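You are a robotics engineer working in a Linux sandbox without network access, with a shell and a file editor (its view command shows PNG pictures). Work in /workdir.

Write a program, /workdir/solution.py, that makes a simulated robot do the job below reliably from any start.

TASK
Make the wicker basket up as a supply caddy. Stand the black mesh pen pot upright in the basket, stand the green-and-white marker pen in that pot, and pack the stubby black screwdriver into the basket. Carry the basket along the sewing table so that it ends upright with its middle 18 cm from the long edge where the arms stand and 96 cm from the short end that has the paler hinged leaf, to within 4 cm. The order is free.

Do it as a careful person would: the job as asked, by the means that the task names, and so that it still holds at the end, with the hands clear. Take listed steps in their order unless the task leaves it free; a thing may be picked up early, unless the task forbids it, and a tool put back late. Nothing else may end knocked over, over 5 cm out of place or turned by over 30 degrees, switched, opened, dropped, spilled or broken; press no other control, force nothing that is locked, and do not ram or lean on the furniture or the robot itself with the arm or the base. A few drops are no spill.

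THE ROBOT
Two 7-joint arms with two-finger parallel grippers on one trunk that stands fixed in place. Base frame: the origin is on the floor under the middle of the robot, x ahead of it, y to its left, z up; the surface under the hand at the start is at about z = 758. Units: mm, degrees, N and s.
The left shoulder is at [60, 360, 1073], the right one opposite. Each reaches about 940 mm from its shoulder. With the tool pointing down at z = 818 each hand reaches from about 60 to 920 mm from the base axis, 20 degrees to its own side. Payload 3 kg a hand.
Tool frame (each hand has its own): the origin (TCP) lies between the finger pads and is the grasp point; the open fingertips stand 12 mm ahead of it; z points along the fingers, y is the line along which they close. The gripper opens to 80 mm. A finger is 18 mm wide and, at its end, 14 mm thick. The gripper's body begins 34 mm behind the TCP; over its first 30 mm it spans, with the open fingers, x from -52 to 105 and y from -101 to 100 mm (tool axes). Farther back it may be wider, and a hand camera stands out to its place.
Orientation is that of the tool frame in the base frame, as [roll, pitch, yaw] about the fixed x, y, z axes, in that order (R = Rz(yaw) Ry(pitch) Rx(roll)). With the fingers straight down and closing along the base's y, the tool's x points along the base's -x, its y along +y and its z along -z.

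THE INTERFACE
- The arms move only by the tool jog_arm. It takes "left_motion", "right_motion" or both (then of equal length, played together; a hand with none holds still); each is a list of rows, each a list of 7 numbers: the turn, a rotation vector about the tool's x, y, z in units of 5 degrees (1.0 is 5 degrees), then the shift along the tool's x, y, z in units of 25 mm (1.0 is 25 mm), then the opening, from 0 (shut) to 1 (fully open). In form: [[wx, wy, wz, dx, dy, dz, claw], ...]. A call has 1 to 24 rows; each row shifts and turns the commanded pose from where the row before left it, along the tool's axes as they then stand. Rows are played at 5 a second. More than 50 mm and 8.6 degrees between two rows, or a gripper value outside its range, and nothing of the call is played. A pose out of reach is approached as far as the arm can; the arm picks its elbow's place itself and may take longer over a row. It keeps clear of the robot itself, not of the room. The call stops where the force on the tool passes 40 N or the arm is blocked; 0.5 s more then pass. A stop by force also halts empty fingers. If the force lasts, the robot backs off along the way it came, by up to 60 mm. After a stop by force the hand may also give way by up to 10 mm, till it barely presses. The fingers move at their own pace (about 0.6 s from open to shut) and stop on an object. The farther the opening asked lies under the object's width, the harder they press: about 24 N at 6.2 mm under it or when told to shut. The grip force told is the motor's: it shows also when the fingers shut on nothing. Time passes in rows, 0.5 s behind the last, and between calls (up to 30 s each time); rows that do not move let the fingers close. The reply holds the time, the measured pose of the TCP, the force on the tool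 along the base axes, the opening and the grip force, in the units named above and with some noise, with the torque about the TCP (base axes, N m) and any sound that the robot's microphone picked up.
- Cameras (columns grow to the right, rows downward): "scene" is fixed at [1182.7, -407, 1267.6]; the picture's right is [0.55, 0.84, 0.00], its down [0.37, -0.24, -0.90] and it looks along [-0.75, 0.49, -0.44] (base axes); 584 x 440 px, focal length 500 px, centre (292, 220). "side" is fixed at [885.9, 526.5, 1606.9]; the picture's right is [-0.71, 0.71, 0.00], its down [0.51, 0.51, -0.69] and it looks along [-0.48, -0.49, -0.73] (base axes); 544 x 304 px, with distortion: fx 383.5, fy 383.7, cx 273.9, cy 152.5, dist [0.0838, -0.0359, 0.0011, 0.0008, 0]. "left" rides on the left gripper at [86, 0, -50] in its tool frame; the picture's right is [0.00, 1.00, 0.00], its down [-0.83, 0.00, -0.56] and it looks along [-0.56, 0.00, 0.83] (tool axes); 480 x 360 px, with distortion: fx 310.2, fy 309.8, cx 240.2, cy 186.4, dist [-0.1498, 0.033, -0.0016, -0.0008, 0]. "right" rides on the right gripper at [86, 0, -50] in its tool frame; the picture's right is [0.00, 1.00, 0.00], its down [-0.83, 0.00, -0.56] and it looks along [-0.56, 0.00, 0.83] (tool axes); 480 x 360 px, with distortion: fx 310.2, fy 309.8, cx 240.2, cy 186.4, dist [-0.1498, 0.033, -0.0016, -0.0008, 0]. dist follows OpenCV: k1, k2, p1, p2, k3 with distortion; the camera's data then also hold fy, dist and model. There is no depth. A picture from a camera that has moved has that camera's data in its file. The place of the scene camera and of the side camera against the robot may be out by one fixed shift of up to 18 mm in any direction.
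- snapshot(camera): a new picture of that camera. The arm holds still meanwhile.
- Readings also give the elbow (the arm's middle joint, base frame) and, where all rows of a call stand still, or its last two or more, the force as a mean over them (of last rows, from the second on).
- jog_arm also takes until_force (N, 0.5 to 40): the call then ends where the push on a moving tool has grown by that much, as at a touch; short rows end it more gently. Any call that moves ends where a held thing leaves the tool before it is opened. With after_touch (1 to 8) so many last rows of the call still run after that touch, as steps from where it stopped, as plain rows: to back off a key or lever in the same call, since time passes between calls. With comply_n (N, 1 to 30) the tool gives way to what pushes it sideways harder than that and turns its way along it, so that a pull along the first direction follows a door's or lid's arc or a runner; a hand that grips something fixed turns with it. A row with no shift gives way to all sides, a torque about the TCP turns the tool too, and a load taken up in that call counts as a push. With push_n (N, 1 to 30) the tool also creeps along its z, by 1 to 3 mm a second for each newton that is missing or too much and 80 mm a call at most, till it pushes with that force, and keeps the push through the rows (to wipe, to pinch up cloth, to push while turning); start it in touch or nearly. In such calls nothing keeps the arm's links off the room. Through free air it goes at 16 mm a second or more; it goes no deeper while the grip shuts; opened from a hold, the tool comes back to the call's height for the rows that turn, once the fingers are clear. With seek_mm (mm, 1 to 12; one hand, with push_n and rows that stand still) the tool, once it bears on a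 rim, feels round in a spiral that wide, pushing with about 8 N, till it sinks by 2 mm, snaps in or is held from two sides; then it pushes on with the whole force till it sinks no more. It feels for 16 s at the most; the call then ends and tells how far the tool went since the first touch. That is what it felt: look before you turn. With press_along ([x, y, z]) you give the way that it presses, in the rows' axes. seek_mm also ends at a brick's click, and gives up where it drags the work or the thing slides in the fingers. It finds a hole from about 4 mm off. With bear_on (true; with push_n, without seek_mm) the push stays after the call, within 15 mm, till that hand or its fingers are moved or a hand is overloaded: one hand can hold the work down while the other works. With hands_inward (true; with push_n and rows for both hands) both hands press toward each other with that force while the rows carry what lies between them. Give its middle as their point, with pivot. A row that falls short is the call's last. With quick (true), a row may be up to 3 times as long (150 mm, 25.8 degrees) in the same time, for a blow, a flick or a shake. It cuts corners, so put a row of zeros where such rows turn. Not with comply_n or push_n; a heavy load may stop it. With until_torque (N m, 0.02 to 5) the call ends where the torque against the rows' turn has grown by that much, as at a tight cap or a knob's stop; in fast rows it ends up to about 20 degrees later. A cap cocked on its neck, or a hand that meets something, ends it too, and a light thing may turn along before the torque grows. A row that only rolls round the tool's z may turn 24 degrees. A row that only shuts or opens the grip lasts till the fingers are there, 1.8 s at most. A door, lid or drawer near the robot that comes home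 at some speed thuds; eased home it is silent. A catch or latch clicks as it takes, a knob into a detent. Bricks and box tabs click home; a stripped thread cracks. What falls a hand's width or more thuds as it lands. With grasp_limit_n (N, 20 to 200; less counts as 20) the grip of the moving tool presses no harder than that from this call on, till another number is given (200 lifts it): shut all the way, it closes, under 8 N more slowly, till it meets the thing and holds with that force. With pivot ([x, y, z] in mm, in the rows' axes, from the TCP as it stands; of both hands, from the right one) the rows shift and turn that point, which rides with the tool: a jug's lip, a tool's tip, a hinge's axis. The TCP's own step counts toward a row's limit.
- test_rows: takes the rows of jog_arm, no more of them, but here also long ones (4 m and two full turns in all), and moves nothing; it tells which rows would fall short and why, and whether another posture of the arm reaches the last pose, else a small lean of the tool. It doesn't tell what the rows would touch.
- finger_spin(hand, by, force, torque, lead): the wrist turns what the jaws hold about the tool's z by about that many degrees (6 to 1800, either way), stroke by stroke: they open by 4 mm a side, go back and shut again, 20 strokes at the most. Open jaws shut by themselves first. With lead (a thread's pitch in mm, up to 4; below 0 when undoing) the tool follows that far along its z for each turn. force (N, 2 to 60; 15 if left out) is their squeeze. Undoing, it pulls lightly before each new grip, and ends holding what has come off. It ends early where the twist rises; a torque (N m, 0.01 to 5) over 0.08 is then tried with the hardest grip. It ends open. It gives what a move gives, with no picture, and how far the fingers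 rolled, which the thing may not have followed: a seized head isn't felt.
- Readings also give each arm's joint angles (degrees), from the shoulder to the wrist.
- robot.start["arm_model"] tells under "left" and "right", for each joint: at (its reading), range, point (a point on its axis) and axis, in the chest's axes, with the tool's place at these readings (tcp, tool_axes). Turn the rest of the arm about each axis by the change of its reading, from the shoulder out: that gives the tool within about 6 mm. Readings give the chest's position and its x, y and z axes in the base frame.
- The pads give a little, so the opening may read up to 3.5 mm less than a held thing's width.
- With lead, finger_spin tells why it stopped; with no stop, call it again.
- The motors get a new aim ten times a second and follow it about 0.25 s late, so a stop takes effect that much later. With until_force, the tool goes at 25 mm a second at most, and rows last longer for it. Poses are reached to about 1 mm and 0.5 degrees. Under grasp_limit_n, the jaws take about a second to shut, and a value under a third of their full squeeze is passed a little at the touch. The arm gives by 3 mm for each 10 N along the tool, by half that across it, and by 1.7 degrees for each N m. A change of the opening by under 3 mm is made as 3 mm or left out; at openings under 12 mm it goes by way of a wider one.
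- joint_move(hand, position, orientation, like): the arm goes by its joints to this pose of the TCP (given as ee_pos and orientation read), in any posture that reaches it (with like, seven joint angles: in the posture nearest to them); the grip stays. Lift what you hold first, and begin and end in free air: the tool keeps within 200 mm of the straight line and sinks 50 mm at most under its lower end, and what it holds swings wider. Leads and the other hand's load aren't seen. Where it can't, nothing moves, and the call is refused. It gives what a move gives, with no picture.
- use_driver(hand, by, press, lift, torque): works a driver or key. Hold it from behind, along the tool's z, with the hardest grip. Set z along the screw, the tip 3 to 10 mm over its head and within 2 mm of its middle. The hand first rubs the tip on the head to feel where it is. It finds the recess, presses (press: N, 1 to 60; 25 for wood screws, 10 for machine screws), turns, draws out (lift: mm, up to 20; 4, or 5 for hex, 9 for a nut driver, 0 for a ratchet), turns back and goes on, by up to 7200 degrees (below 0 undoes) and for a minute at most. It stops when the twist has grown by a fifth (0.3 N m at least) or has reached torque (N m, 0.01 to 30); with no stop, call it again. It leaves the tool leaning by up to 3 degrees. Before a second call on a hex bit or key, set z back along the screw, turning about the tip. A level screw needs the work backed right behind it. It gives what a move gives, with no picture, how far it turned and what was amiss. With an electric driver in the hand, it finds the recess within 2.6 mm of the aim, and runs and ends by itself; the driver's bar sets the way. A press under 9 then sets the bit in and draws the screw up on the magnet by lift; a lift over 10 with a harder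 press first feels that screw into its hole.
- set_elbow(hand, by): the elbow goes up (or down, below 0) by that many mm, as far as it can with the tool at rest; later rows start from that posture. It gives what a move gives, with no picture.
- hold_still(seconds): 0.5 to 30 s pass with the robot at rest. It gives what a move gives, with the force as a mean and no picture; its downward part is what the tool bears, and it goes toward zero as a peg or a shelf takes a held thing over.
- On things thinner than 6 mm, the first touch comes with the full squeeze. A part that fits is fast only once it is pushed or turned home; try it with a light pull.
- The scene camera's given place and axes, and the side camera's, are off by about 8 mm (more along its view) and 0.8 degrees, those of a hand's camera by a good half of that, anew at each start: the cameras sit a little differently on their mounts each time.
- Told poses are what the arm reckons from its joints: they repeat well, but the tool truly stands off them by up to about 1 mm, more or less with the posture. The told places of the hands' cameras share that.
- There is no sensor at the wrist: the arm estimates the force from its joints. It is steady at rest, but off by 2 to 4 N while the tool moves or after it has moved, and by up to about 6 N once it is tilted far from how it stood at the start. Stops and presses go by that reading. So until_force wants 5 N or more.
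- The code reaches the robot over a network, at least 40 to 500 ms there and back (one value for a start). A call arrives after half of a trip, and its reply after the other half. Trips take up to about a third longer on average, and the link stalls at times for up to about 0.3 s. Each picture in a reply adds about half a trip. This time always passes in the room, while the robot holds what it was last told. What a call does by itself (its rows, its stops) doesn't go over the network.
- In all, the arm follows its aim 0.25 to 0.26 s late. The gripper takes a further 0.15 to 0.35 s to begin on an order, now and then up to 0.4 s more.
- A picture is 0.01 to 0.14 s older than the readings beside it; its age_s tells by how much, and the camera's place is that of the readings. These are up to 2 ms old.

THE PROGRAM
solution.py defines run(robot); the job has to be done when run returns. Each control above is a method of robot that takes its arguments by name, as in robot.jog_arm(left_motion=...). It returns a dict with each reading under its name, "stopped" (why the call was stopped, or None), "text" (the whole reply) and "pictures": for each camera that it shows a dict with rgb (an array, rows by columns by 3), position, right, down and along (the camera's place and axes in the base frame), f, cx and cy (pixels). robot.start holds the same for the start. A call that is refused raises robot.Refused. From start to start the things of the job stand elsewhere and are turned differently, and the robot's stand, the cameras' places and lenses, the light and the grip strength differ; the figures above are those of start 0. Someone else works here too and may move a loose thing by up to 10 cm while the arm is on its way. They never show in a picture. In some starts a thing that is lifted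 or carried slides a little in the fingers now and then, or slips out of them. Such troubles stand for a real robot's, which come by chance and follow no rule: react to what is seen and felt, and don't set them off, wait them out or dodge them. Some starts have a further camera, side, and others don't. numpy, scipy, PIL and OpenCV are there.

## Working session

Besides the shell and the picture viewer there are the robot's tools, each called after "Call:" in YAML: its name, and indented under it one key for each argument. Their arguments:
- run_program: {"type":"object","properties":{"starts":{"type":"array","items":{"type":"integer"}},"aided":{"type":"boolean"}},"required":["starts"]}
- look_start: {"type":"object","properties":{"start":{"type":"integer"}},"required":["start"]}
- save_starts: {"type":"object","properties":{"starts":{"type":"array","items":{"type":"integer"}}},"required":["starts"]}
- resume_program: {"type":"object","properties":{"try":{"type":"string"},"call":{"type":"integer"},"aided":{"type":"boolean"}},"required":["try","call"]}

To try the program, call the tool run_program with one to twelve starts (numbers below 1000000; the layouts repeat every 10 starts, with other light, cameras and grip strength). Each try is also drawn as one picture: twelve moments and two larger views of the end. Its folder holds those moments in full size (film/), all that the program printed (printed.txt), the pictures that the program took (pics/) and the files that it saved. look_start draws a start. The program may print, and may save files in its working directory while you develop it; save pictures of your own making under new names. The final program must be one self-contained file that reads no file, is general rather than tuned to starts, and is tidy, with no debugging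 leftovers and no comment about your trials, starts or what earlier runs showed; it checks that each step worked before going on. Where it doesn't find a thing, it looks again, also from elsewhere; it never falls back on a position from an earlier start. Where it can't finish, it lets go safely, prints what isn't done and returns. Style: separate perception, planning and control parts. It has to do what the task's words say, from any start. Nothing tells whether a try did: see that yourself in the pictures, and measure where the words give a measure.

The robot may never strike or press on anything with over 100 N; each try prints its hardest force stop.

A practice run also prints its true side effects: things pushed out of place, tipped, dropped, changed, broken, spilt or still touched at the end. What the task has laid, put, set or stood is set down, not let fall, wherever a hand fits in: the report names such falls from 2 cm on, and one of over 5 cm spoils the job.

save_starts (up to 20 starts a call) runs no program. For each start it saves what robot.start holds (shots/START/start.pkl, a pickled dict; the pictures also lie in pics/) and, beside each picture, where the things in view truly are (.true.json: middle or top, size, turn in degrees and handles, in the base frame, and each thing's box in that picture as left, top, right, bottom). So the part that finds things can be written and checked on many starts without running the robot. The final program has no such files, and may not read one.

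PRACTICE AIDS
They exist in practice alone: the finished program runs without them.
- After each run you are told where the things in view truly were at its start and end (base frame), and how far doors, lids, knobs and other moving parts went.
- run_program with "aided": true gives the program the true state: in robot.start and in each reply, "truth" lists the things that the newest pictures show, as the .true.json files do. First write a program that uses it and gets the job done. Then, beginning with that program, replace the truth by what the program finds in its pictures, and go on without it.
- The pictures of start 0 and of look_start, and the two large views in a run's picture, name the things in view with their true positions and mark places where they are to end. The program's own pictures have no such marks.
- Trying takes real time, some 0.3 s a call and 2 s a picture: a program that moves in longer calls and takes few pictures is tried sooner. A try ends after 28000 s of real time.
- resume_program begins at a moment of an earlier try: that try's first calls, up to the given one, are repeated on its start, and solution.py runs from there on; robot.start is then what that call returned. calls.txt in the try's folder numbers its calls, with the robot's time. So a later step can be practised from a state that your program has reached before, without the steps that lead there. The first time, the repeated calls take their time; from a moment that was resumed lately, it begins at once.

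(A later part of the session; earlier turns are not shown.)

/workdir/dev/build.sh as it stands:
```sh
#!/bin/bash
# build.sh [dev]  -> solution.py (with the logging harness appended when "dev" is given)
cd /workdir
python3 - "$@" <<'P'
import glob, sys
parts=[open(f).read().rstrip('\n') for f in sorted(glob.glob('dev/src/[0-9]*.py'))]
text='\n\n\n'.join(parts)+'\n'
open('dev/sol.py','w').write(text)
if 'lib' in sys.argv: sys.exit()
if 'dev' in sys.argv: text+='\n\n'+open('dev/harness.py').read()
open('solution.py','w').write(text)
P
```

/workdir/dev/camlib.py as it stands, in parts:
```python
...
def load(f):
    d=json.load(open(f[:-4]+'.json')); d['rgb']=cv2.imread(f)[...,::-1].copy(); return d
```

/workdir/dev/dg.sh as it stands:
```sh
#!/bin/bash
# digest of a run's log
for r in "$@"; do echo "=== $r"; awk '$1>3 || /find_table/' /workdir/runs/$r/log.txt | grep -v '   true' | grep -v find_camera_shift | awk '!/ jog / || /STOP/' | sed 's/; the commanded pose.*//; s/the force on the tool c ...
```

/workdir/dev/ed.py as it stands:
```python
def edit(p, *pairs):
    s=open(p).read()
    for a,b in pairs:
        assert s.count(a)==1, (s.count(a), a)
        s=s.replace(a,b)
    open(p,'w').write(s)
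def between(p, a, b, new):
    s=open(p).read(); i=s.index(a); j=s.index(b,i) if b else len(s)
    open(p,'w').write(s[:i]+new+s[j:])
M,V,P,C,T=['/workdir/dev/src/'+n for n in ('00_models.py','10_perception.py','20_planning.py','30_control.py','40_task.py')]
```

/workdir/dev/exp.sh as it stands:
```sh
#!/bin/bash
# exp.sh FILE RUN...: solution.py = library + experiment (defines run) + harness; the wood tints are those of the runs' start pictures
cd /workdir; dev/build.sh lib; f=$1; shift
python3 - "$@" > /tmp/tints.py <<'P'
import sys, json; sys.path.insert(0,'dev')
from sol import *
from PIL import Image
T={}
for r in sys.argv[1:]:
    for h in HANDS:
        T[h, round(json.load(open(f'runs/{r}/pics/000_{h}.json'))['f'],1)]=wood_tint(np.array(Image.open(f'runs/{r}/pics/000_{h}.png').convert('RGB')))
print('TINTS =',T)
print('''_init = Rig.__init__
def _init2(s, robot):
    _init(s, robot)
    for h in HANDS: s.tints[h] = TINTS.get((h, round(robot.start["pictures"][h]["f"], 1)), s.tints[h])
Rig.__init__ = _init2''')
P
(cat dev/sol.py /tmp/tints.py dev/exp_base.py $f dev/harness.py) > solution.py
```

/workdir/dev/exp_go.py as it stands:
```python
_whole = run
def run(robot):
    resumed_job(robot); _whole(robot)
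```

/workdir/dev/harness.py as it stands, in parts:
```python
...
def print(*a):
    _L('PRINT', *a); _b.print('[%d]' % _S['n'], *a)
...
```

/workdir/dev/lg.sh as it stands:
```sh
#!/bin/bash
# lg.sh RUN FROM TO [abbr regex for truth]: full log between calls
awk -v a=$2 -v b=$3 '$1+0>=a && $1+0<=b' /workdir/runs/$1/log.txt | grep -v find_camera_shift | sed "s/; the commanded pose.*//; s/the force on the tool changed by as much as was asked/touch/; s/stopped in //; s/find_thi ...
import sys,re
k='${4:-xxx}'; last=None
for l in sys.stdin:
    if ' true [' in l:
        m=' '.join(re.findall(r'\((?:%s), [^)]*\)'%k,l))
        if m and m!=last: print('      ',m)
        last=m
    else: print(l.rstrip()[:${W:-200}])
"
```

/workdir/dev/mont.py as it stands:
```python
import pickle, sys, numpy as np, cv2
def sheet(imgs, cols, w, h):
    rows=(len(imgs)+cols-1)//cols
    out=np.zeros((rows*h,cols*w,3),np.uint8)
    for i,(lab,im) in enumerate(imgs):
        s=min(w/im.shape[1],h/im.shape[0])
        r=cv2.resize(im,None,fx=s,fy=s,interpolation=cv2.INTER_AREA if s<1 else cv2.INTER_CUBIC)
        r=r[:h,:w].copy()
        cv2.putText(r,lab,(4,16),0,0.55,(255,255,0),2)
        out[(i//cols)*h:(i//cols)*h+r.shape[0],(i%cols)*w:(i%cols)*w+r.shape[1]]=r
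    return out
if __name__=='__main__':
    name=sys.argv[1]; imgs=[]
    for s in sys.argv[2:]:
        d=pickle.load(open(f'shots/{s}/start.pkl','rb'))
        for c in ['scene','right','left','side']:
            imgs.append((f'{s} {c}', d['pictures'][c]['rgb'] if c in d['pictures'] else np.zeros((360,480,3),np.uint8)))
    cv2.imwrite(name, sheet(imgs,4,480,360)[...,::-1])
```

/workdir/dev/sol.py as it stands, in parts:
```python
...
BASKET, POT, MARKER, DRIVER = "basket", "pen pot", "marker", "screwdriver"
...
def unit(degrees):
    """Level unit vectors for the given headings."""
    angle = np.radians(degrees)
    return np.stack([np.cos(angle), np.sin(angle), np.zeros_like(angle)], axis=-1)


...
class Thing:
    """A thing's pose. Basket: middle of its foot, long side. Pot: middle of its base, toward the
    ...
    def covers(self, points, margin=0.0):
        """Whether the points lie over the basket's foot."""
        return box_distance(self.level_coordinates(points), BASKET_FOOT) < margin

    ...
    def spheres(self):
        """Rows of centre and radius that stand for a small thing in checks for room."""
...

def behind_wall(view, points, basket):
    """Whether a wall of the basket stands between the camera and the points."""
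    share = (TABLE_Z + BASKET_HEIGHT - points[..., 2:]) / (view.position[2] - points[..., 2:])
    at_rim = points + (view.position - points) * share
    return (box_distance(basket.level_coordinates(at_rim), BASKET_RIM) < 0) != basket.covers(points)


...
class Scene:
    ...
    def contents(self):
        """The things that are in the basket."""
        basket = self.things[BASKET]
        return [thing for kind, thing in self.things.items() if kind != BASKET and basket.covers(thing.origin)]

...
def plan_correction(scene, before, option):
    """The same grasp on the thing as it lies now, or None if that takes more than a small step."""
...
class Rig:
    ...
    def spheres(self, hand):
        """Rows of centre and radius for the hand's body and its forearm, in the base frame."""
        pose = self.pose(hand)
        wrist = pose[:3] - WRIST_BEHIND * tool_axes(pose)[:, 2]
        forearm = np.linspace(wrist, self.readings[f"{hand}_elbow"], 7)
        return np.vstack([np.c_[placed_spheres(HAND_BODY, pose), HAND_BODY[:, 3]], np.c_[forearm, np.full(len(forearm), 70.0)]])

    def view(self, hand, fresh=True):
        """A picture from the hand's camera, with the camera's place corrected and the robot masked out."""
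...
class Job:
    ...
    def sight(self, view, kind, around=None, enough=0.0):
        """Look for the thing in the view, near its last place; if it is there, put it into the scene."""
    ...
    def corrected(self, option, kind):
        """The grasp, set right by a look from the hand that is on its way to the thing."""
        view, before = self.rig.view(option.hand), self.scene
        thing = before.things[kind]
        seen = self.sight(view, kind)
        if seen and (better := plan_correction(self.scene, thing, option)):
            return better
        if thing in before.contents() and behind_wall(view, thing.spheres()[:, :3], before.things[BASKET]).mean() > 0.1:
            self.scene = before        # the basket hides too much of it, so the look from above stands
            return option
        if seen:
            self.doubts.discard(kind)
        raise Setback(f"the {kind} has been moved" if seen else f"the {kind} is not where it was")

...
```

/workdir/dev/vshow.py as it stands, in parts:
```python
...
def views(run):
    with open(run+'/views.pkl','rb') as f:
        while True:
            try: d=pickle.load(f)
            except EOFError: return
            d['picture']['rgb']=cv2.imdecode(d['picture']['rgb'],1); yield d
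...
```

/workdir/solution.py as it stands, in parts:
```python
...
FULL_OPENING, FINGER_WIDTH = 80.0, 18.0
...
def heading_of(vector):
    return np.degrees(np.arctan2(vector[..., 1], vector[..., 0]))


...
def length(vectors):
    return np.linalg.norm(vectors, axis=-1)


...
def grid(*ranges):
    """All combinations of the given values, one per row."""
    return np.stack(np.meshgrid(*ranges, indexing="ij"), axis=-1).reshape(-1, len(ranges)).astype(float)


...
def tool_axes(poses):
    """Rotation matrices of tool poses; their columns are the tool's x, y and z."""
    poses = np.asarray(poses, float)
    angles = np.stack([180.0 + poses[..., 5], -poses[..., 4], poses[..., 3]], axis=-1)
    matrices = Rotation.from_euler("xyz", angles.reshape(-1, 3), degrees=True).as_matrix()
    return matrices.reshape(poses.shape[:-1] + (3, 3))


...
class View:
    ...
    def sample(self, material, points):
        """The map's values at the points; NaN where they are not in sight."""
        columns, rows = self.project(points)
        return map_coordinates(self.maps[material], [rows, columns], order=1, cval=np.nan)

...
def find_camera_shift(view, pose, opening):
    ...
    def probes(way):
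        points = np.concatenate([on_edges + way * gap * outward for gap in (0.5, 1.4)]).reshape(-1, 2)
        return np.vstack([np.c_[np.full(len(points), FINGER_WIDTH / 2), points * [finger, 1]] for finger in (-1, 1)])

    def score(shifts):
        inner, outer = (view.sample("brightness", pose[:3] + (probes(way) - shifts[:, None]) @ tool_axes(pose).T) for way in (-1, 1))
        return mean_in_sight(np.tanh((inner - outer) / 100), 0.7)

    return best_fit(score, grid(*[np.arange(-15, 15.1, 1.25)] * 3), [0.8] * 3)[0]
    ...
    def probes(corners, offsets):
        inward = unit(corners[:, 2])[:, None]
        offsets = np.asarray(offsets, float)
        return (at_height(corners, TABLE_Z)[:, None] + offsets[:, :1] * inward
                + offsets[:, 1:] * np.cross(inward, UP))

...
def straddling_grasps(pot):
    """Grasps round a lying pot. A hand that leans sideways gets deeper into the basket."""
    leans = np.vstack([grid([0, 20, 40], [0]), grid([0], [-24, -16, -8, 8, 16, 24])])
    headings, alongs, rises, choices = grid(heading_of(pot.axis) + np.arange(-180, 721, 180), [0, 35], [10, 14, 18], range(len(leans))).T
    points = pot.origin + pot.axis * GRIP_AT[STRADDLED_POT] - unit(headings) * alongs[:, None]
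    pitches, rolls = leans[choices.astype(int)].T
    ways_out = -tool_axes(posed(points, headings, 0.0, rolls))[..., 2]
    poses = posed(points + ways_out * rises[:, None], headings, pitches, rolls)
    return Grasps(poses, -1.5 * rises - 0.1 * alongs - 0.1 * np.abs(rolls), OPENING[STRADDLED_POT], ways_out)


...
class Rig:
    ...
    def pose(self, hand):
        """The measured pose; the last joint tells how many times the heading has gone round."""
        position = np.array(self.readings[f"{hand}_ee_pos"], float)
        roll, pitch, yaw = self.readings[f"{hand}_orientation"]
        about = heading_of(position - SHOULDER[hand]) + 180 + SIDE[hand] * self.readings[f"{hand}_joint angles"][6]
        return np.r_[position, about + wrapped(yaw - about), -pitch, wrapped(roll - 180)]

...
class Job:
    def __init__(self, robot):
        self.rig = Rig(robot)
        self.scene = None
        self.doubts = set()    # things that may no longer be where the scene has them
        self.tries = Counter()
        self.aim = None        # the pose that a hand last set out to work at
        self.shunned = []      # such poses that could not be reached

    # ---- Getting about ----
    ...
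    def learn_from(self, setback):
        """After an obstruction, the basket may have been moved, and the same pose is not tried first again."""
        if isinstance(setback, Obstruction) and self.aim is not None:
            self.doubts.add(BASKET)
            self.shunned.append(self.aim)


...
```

```bash
cd /workdir; python3 dev/vshow.py 041_start64:31,32,33,35,39,34; dev/lg.sh 041_start64 110 117 'xxx' | cut -c1-200
```

```text
110 473.0 v31 basket score 0.86 at [599.8 171.5 758. ] hd 88 el 0 ERR [-1.2 0.5] -1 (tilt 0) 0.3s
110 473.0 v31 pen pot score 0.67 at [563.1 243.1 806. ] hd -4 el 0 ERR [-1.9 3.1 0. ] 0 (tilt 90) 1.0s
110 473.0 >> bring_within_reach pen pot
110 473.0 >> pick_up pen pot
112 477.2 jog left 8 [553.4, 210.5, 921.1] [164.0, -0.2, 175.5] F [-0.7, 0.7, -0.8] o 79.7 q7 31.3
113 478.1 jog left 1 [553.6, 210.5, 921.2] [164.0, -0.3, 175.5] F [-0.6, 0.7, -0.9] o 79.7 q7 31.2
114 478.1 v32 pen pot score 0.39 at [565.7 238.7 806. ] hd -3 el 0 ERR [ 0.7 -1.3 0. ] 0 (tilt 90) 1.0s
115 483.1 jog left 14 uf [557.2, 222.7, 863.8] [164.0, 0.2, 176.9] F [-0.4, -0.5, -2.6] o 79.7 q7 35.0
116 483.1 v33 pen pot score 0.36 at [596.8 292.3 815. ] hd 0 el 90 ERR [31.8 52.3 9. ] 0 (tilt 90) 1.2s
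116 483.1 PRINT Setback: the pen pot is not where it was.
117 486.1 jog left 3 [556.9, 222.8, 893.1] [164.0, 0.2, 176.9] F [-0.2, -0.6, -2.6] o 79.7 q7 33.2
117 486.1 >> review
117 486.1 >> locate pen pot
117 486.1 >> look_at [516.8 241.3 758. ]
```

View /workdir/dev/m.png

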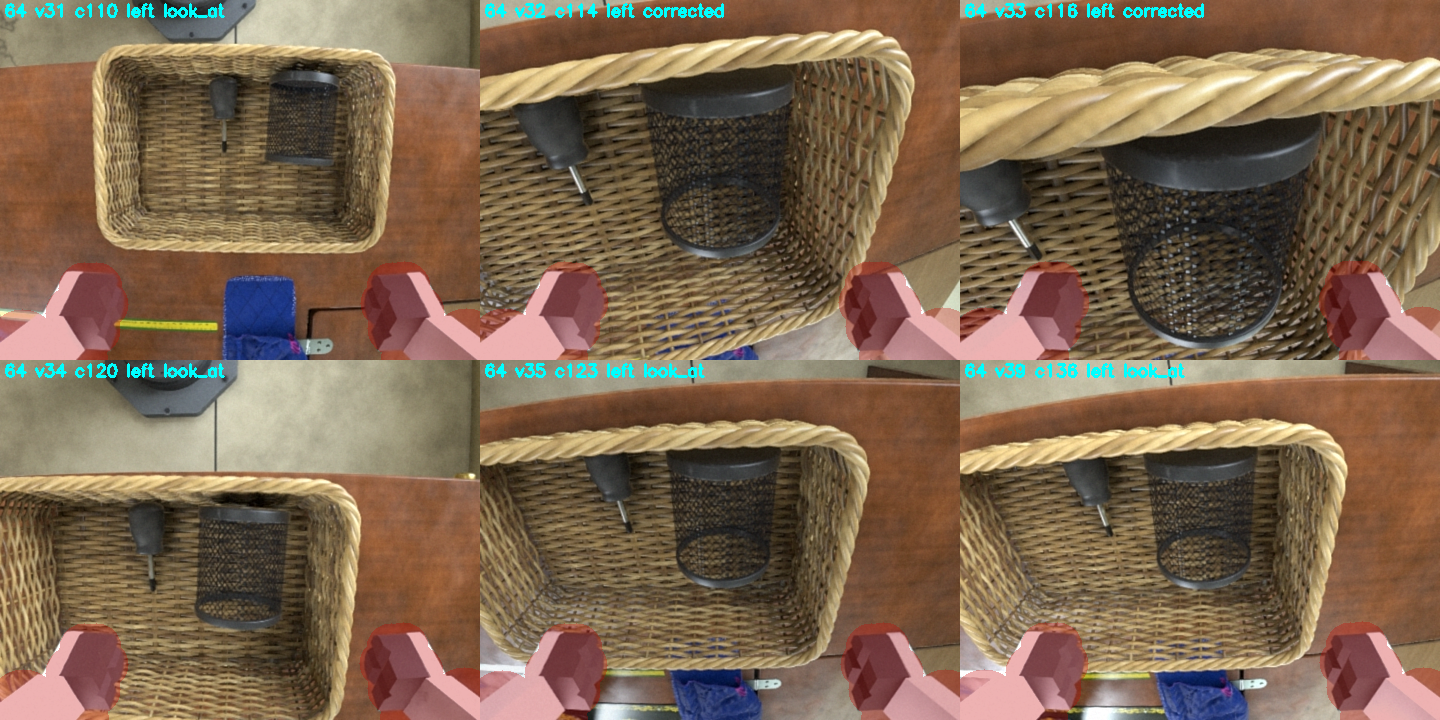

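```bash
cd /workdir/dev; cat > /tmp/e.py <<'EOF'
from ed import *
edit(T, ('''        view, before = self.rig.view(option.hand), self.scene
        thing = before.things[kind]
        seen = self.sight(view, kind)
        if seen and (better := plan_correction(self.scene, thing, option)):
            return better
        if thing in before.contents() and behind_wall(view, thing.spheres()[:, :3], before.things[BASKET]).mean() > 0.1:
            self.scene = before        # the basket hides too much of it, so the look from above stands
            return option
''', '''        view, before = self.rig.view(option.hand), self.scene
        thing = before.things[kind]
        seen = self.sight(view, kind)
        if seen and (better := plan_correction(self.scene, thing, option)):
            return better
        if thing in before.contents() and behind_wall(view, thing.spheres()[:, :3], before.things[BASKET], 20).mean() > 0.1:
            self.scene = before        # the basket's rim hides too much of it, so the look from above stands
            return option
'''))
edit(V, ('''def behind_wall(view, points, basket):
    """Whether a wall of the basket stands between the camera and the points."""
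''', '''def behind_wall(view, points, basket, inset=0.0):
    """Whether a wall of the basket, taken so far inside the rim's outline, stands between the camera and the points."""
'''), ('''BASKET_RIM) < 0) != basket.covers(points)''', '''BASKET_RIM) < -inset) != basket.covers(points)'''))
EOF
PYTHONPATH=. python3 /tmp/e.py; cd ..; dev/build.sh lib; python3 - <<'EOF'
import sys,pickle; sys.path.insert(0,'dev')
from sol import *
vs={}
with open('runs/041_start64/views.pkl','rb') as f:
    while True:
        try: v=pickle.load(f); vs[v['id']]=v
        except EOFError: break
b=Thing(BASKET,np.array([599.8,171.5,758]),unit(88.))
p=Thing(POT,np.array([563.1,243.1,806])-49*unit(-4.),unit(-4.))
class V: pass
for i in (31,32,33,35):
    v=V(); v.position=np.array(vs[i]['picture']['position'])
    print(i,[behind_wall(v,p.spheres()[:,:3],b,k).mean().round(2) for k in (0,13,20)])
EOF
dev/exp.sh dev/exp_go.py 037_start64; W=170 dev/dg.sh 041_start64 | sed -n '250,330p' | cut -c1-170 | grep -v 'look_at\|review'
```

```text
31 [np.float64(0.0), np.float64(0.0), np.float64(0.0)]
32 [np.float64(0.0), np.float64(0.12), np.float64(0.27)]
33 [np.float64(0.09), np.float64(0.27), np.float64(0.41)]
35 [np.float64(0.0), np.float64(0.13), np.float64(0.27)]
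311 774.1 >> locate basket
311 774.1 >> rest left
315 782.8 v92 basket score 0.90 at [ 652.6 -196.1 758. ] hd 90 el 0 ERR [ 0.6 -2.1] -0 (tilt 0) 0.2s
315 782.8 v92 pen pot score 0.57 at [617.5 -95.9 806. ] hd 1 el 0 ERR [-2.5 -2.9 1. ] 0 (tilt 90) 1.0s
315 782.8 v92 screwdriver score 0.77 at [ 586.3 -226.8 782. ] hd 6 el 0 ERR [ 2.3 -1.8 0. ] -0 (tilt 154) 0.2s
315 782.8 >> rest left
315 782.8 >> rest right
316 788.4 PRINT Not done: stand the pen pot in the basket.
316 788.4 PRINT Not done: stand the marker in the pot.
```

Call:
resume_program:
  try: "037_start64"
  call: 126
  aided: true

```text
start 64: the program ran to its end; ended at 753 s after 256 calls; force stops 0; side effects: none; picture: runs/042_start64/film.png
truly, at the start (base frame, mm): pen pot middle [693.0, 449.0, 807.0], turned -60.0 degrees; basket top [660.0, 50.0, 766.0], turned -90.0 degrees; marker pen middle [658.0, -384.0, 767.0], turned -142.0 degrees; stubby screwdriver middle [766.0, -176.0, 774.0], turned 19.0 degrees; finished-work basket middle [660.0, 50.0, 808.0], turned -90.0 degrees; table front top [660.0, -110.0, 758.0], turned -90.0 degrees; mobile phone middle [835.0, -365.0, 762.0], turned -86.0 degrees; hand crank middle [1050.0, -248.0, 956.0], turned to -0.0 degrees (shut 0.0, open 360.0)
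truly, at the end (base frame, mm): pen pot middle [680.0, -154.0, 815.0], turned -20.0 degrees; basket top [649.0, -210.0, 766.0], turned -90.0 degrees; marker pen middle [684.0, -138.0, 835.0], turned -118.0 degrees; stubby screwdriver middle [658.0, -231.0, 782.0], turned -42.0 degrees; finished-work basket middle [649.0, -210.0, 808.0], turned -90.0 degrees; table front top [660.0, -110.0, 758.0], turned -90.0 degrees
truly, parts that move: hand crank turns from 0 (shut) to 360 (open) degrees: -0 at the start, -0 to -0 on the way, -0 at the end; thread take-up lever slides from -35 (shut) to 12 (open) mm: -0 at the start, -0 to -0 on the way, -0 at the end; winder spindle turns from 0 (shut) to 360 (open) degrees: 0 at the start, 0 to 0 on the way, 0 at the end; hand wheel turns from 0 (shut) to 360 (open) degrees: -0 at the start, -0 to -0 on the way, -0 at the end; bobbin winder lever turns from 0 (shut) to 50 (open) degrees: 0 at the start, 0 to 0 on the way, 0 at the end; stitch length lever turns from 30 (shut) to -28 (open) degrees: 22 at the start, 22 to 22 on the way, 22 at the end; foot pressure screw turns from -180 (shut) to 180 (open) degrees: 0 at the start, 0 to 0 on the way, 0 at the end; thread tension dial turns from -120 (shut) to 120 (open) degrees: 0 at the start, 0 to 0 on the way, 0 at the end
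[146] Setback: the screwdriver has left the left hand.
[256] Done: the caddy is made up and stands at its place.
```

```bash
cd /workdir; dev/lg.sh 041_start64 255 290 'bas' | cut -c1-200 | grep -v 'look_at\|review'
```

```text
255 669.2 jog left 6 [532.5, 241.1, 976.3] [179.7, -0.1, 176.7] F [0.3, -0.3, -0.5] o 79.7 q7 9.9
       (bas, [601. 171. 808.], -91.0, 0)
256 669.2 v78 pen pot score 0.39 at [566.1 241.1 806. ] hd -5 el 0 ERR [1.1 1.1 0. ] 0 (tilt 90) 1.1s
258 674.7 jog right 13 [714.0, -306.8, 1115.3] [179.7, -25.8, 119.8] F [0.8, 2.0, -0.7] o 79.9 q7 55.4
259 674.7 plan_goal (([ 653.4, -194.7, 758. ]), (89.6), ([180., 944.])) 0.1s
259 674.7 >> carry [ 653.4 -194.7 758. ]
261 677.3 jog left 6 [604.7, 326.6, 990.8] [-172.0, 0.1, 178.2] F [-2.4, -0.2, -1.0] o 79.7 q7 -5.2
263 681.6 jog right 13 [594.5, 16.0, 990.4] [171.9, -0.4, 178.2] F [0.5, 1.6, 0.2] o 79.9 q7 33.1
264 683.0 jog left 1 [604.6, 326.6, 990.7] [-172.0, 0.1, 178.3] F [-1.7, 0.8, -0.7] o 43.7 q7 -5.2
264 683.0 jog right 1 [594.4, 15.9, 990.4] [172.0, -0.4, 178.2] F [0.4, 1.7, 0.1] o 43.9 q7 33.1
266 683.0 rim_in_place True 0.1s
267 688.4 jog left 20 uf [605.0, 325.2, 895.8] [-172.0, 0.1, 178.3] F [-1.1, 0.9, 0.7] o 43.7 q7 -3.1
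267 688.4 jog right 20 uf [594.0, 16.8, 895.6] [171.9, 0.1, 178.2] F [1.1, 0.7, 0.5] o 43.9 q7 32.8
269 688.4 rim_in_place True 0.1s
270 692.2 jog left 12 uf [604.5, 325.7, 839.9] [-172.0, 0.1, 178.2] F [-2.5, 1.3, 1.3] o 43.7 q7 -2.1
270 692.2 jog right 12 uf [595.4, 17.7, 840.2] [171.9, 0.1, 178.2] F [0.0, 0.4, 0.5] o 43.9 q7 32.5
271 694.2 jog left 1 [604.9, 324.6, 839.5] [-171.7, -0.3, 178.7] F [-1.6, -2.0, 0.8] o 7.7 q7 -1.9
271 694.2 jog right 1 [594.6, 18.4, 840.1] [171.7, 0.2, 178.7] F [-2.1, 2.3, 0.7] o 7.7 q7 32.0
       (bas, [600. 172. 808.], -91.0, 0)
272 696.4 jog left 7 [605.2, 324.7, 877.3] [-171.7, -0.3, 178.7] F [-0.4, -1.4, -3.0] o 7.7 q7 -2.7
272 696.4 jog right 7 [594.8, 18.4, 877.1] [171.6, 0.2, 178.8] F [-0.9, 2.8, -3.1] o 7.7 q7 32.0
       (bas, [601. 172. 845.], -91.0, 0)
273 701.4 jog left 24 [621.6, 190.7, 877.5] [-172.0, -0.3, 178.9] F [-3.0, 1.5, -0.3] o 0.0 q7 13.6 STOP row 20 (left hand): the held thing left the tool
273 701.4 jog right 24 [615.3, -117.3, 878.8] [172.3, 0.2, 178.6] F [0.8, -0.1, -4.5] o 9.6 q7 18.3 STOP row 20 (left hand): the held thing left the tool
       (bas, [622. 31. 827.], -92.0, 7)
273 701.4 PRINT Setback: the basket has left the left hand.
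274 705.7 jog right 19 uf [615.4, -116.8, 840.7] [171.4, 0.1, 178.7] F [0.4, 0.6, -2.5] o 7.7 q7 16.7 STOP row 18 (right hand): touch
       (bas, [622. 36. 808.], -91.0, 0)
275 707.0 jog right 1 [615.5, -116.6, 840.7] [172.4, 0.1, 178.7] F [0.1, 1.0, -0.4] o 39.8 q7 17.9
276 709.5 jog right 9 uf [615.2, -116.3, 886.0] [172.4, 0.1, 178.7] F [-1.2, 0.9, -1.5] o 39.8 q7 18.4
277 710.8 jog right 3 [614.7, -116.9, 986.4] [172.4, 0.2, 178.7] F [0.0, 0.7, -0.7] o 39.8 q7 19.3
278 712.1 jog left 1 [621.6, 190.7, 877.5] [-172.0, -0.3, 178.8] F [-1.5, 1.1, 1.0] o 30.0 q7 13.6
279 713.2 jog left 2 [621.4, 190.7, 892.8] [-172.0, -0.2, 178.9] F [-2.3, 0.6, -1.1] o 30.0 q7 13.3
279 713.2 >> locate basket
281 716.6 jog right 10 [649.4, 5.6, 1095.9] [180.0, -25.9, 135.1] F [-0.1, 1.3, -0.4] o 79.7 q7 68.9
282 716.6 v84 basket score 0.86 at [622. 34.6 758. ] hd 89 el 0 ERR [ 0. -1.4] -0 (tilt 0) 0.2s
282 716.6 v84 pen pot score 0.48 at [591.3 142.3 806. ] hd 1 el 0 ERR [-0.7 3.3 1. ] 0 (tilt 90) 0.7s
282 716.6 >> locate pen pot
282 716.6 >> rest right
283 722.6 jog right 20 [398.4, -558.9, 1097.8] [180.0, -0.2, 179.7] F [1.2, 1.8, -0.5] o 79.7 q7 -20.0
285 725.8 jog left 7 [582.3, 107.8, 1005.4] [180.0, -26.0, 180.0] F [-2.9, 1.5, 0.9] o 79.9 q7 26.2
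286 725.8 v85 pen pot score 0.60 at [591.3 137.8 806. ] hd 1 el 0 ERR [-0.7 -1.2 1. ] 0 (tilt 90) 1.0s
288 729.3 jog left 6 [560.0, 137.7, 976.7] [179.9, -0.2, -178.5] F [-2.0, 0.5, -0.4] o 79.9 q7 28.2
289 729.3 v86 pen pot score 0.33 at [617.3 157.8 806. ] hd 140 el 0 ERR [25.3 18.8 1. ] 0 (tilt 90) 1.2s
289 729.3 v85 pen pot score 0.60 at [591.3 137.4 806. ] hd 1 el 0 ERR [-0.7 -1.6 1. ] 0 (tilt 90) 1.0s
289 729.3 v85 screwdriver score 0.81 at [554.7 12.7 782. ] hd 2 el 0 ERR [ 1.7 -0.3 0. ] 2 (tilt 166) 0.3s
```

```bash
cd /workdir/dev; cat > /tmp/e.py <<'EOF'
from ed import *
edit(T, ('''        self.shunned = []      # such poses that could not be reached
''', '''        self.failed = []       # such poses at which a step has failed
        self.shunned = []      # those of them that are not tried first again
'''), ('''        """After an obstruction, the basket may have been moved, and the same pose is not tried first again."""
        if isinstance(setback, Obstruction) and self.aim is not None:
            self.doubts.add(BASKET)
            self.shunned.append(self.aim)
''', '''        """After an obstruction or a second failure at one pose, the basket may have been moved, and the pose is shunned."""
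        if self.aim is None:
            return
        if isinstance(setback, Obstruction) or any(length(self.aim - pose) < 10 for pose in self.failed):
            self.doubts.add(BASKET)
            self.shunned.append(self.aim)
        self.failed.append(self.aim)
'''))
EOF
PYTHONPATH=. python3 /tmp/e.py; cd ..; dev/build.sh; diff dev/final_v1.py solution.py | grep '^[<>]' | grep 'def ' ; wc -l solution.py; awk '{ if (length($0)>132) print FILENAME": "FNR": "length($0) }' solution.py; python3 - <<'EOF'
import ast,re
src=open('/workdir/solution.py').read()
t=ast.parse(src)
names=set()
for n in ast.walk(t):
    if isinstance(n,(ast.FunctionDef,ast.ClassDef)): names.add(n.name)
for n in t.body:
    if isinstance(n,ast.Assign):
        for x in ast.walk(n.targets[0]):
            if isinstance(x,ast.Name): names.add(x.id)
    if isinstance(n,(ast.Import,ast.ImportFrom)):
        for a in n.names: names.add(a.asname or a.name)
print([n for n in names if len(re.findall(r'\b'+n+r'\b',src))<2])
EOF
```

```text
> def by_score(score, seeds):
> def turned(spots, headings):
< def find_basket(view, spots, headings):
> def find_basket(view, spots):
>     def rough(poses):
< def behind_wall(view, points, basket):
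> def behind_wall(view, points, basket, inset=0.0):
>     def room_to_shift(self, thing, centres):
>     def room_under_way(self, hand, poses, load):
< def rod_grasps(rod, basket, alongs, skews, pitches, rolls=(0,)):
> def swept(rod, poses, headings):
> def rod_grasps(scene, rod, opening, alongs, pitches, skews=(0,), rolls=(0,), asides=(0,)):
< def proper_grasps(thing, basket):
> def proper_grasps(scene, thing):
< def righting_grasps(pot, basket):
> def righting_grasps(_, pot):
< def makeshift_grasps(thing, basket):
> def straddling_grasps(pot):
> def makeshift_grasps(scene, thing):
< def plan_grasp(scene, kind, grasps):
> def plan_grasp(scene, kind, sets_of_grasps):
> def plan_rolling(scene):
>     def outermost(thing):
> def plan_tipping(scene, kind):
> def tipping_routes(poses, downhill, steepest):
>     def tipped(pose, slope):
> def plan_lifting(scene, option, load, height):
<     def room(poses):
>     def corrected(self, option, kind):
<     def carry(self, target):
>     def roll_pot(self, options, stroke):
>     def lift_basket(self, target, height):
>     def carry(self, target):
>     def tip_basket(self, downhill, lift):
1788 solution.py
solution.py: 387: 133
solution.py: 898: 137
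['run']
```

```bash
cd /workdir/dev; sed -n '387p;898p' ../solution.py; cat > /tmp/e.py <<'EOF'
from ed import *
edit(P, ('''    headings, alongs, rises, choices = grid(heading_of(pot.axis) + np.arange(-180, 721, 180), [0, 35], [10, 14, 18], range(len(leans))).T
''', '''    headings, alongs, rises, choices = grid(heading_of(pot.axis) + np.arange(-180, 721, 180), [0, 35], [10, 14, 18],
                                            range(len(leans))).T
'''))
edit(V, ('''        return np.vstack([np.c_[np.full(len(points), FINGER_WIDTH / 2), points * [finger, 1]] for finger in (-1, 1)])
''', '''        return np.vstack([np.c_[np.full(len(points), FINGER_WIDTH / 2), points * [finger, 1]] for finger in (-1, 1)])
'''), ('''        inner, outer = (view.sample("brightness", pose[:3] + (probes(way) - shifts[:, None]) @ tool_axes(pose).T) for way in (-1, 1))
''', '''        inner, outer = (view.sample("brightness", pose[:3] + (probes(way) - shifts[:, None]) @ tool_axes(pose).T)
                        for way in (-1, 1))
'''))
EOF
PYTHONPATH=. python3 /tmp/e.py; cd ..; dev/build.sh; python3 -m py_compile solution.py; cp solution.py dev/final_v2.py; tail -25 solution.py
```

```text
        inner, outer = (view.sample("brightness", pose[:3] + (probes(way) - shifts[:, None]) @ tool_axes(pose).T) for way in (-1, 1))
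    headings, alongs, rises, choices = grid(heading_of(pot.axis) + np.arange(-180, 721, 180), [0, 35], [10, 14, 18], range(len(leans))).T

    def learn_from(self, setback):
        """After an obstruction or a second failure at one pose, the basket may have been moved, and the pose is shunned."""
        if self.aim is None:
            return
        if isinstance(setback, Obstruction) or any(length(self.aim - pose) < 10 for pose in self.failed):
            self.doubts.add(BASKET)
            self.shunned.append(self.aim)
        self.failed.append(self.aim)


def run(robot):
    job = Job(robot)
    for _ in range(MOST_STEPS):
        try:
            if not job.do_next_step():
                break
        except Setback as setback:
            print(f"Setback: {setback}.")
            job.learn_from(setback)
    job.withdraw()
    for kind in job.undone():
        print(f"Not done: {STEPS[kind]}.")
    if not job.undone():
        print("Done: the caddy is made up and stands at its place.")
```

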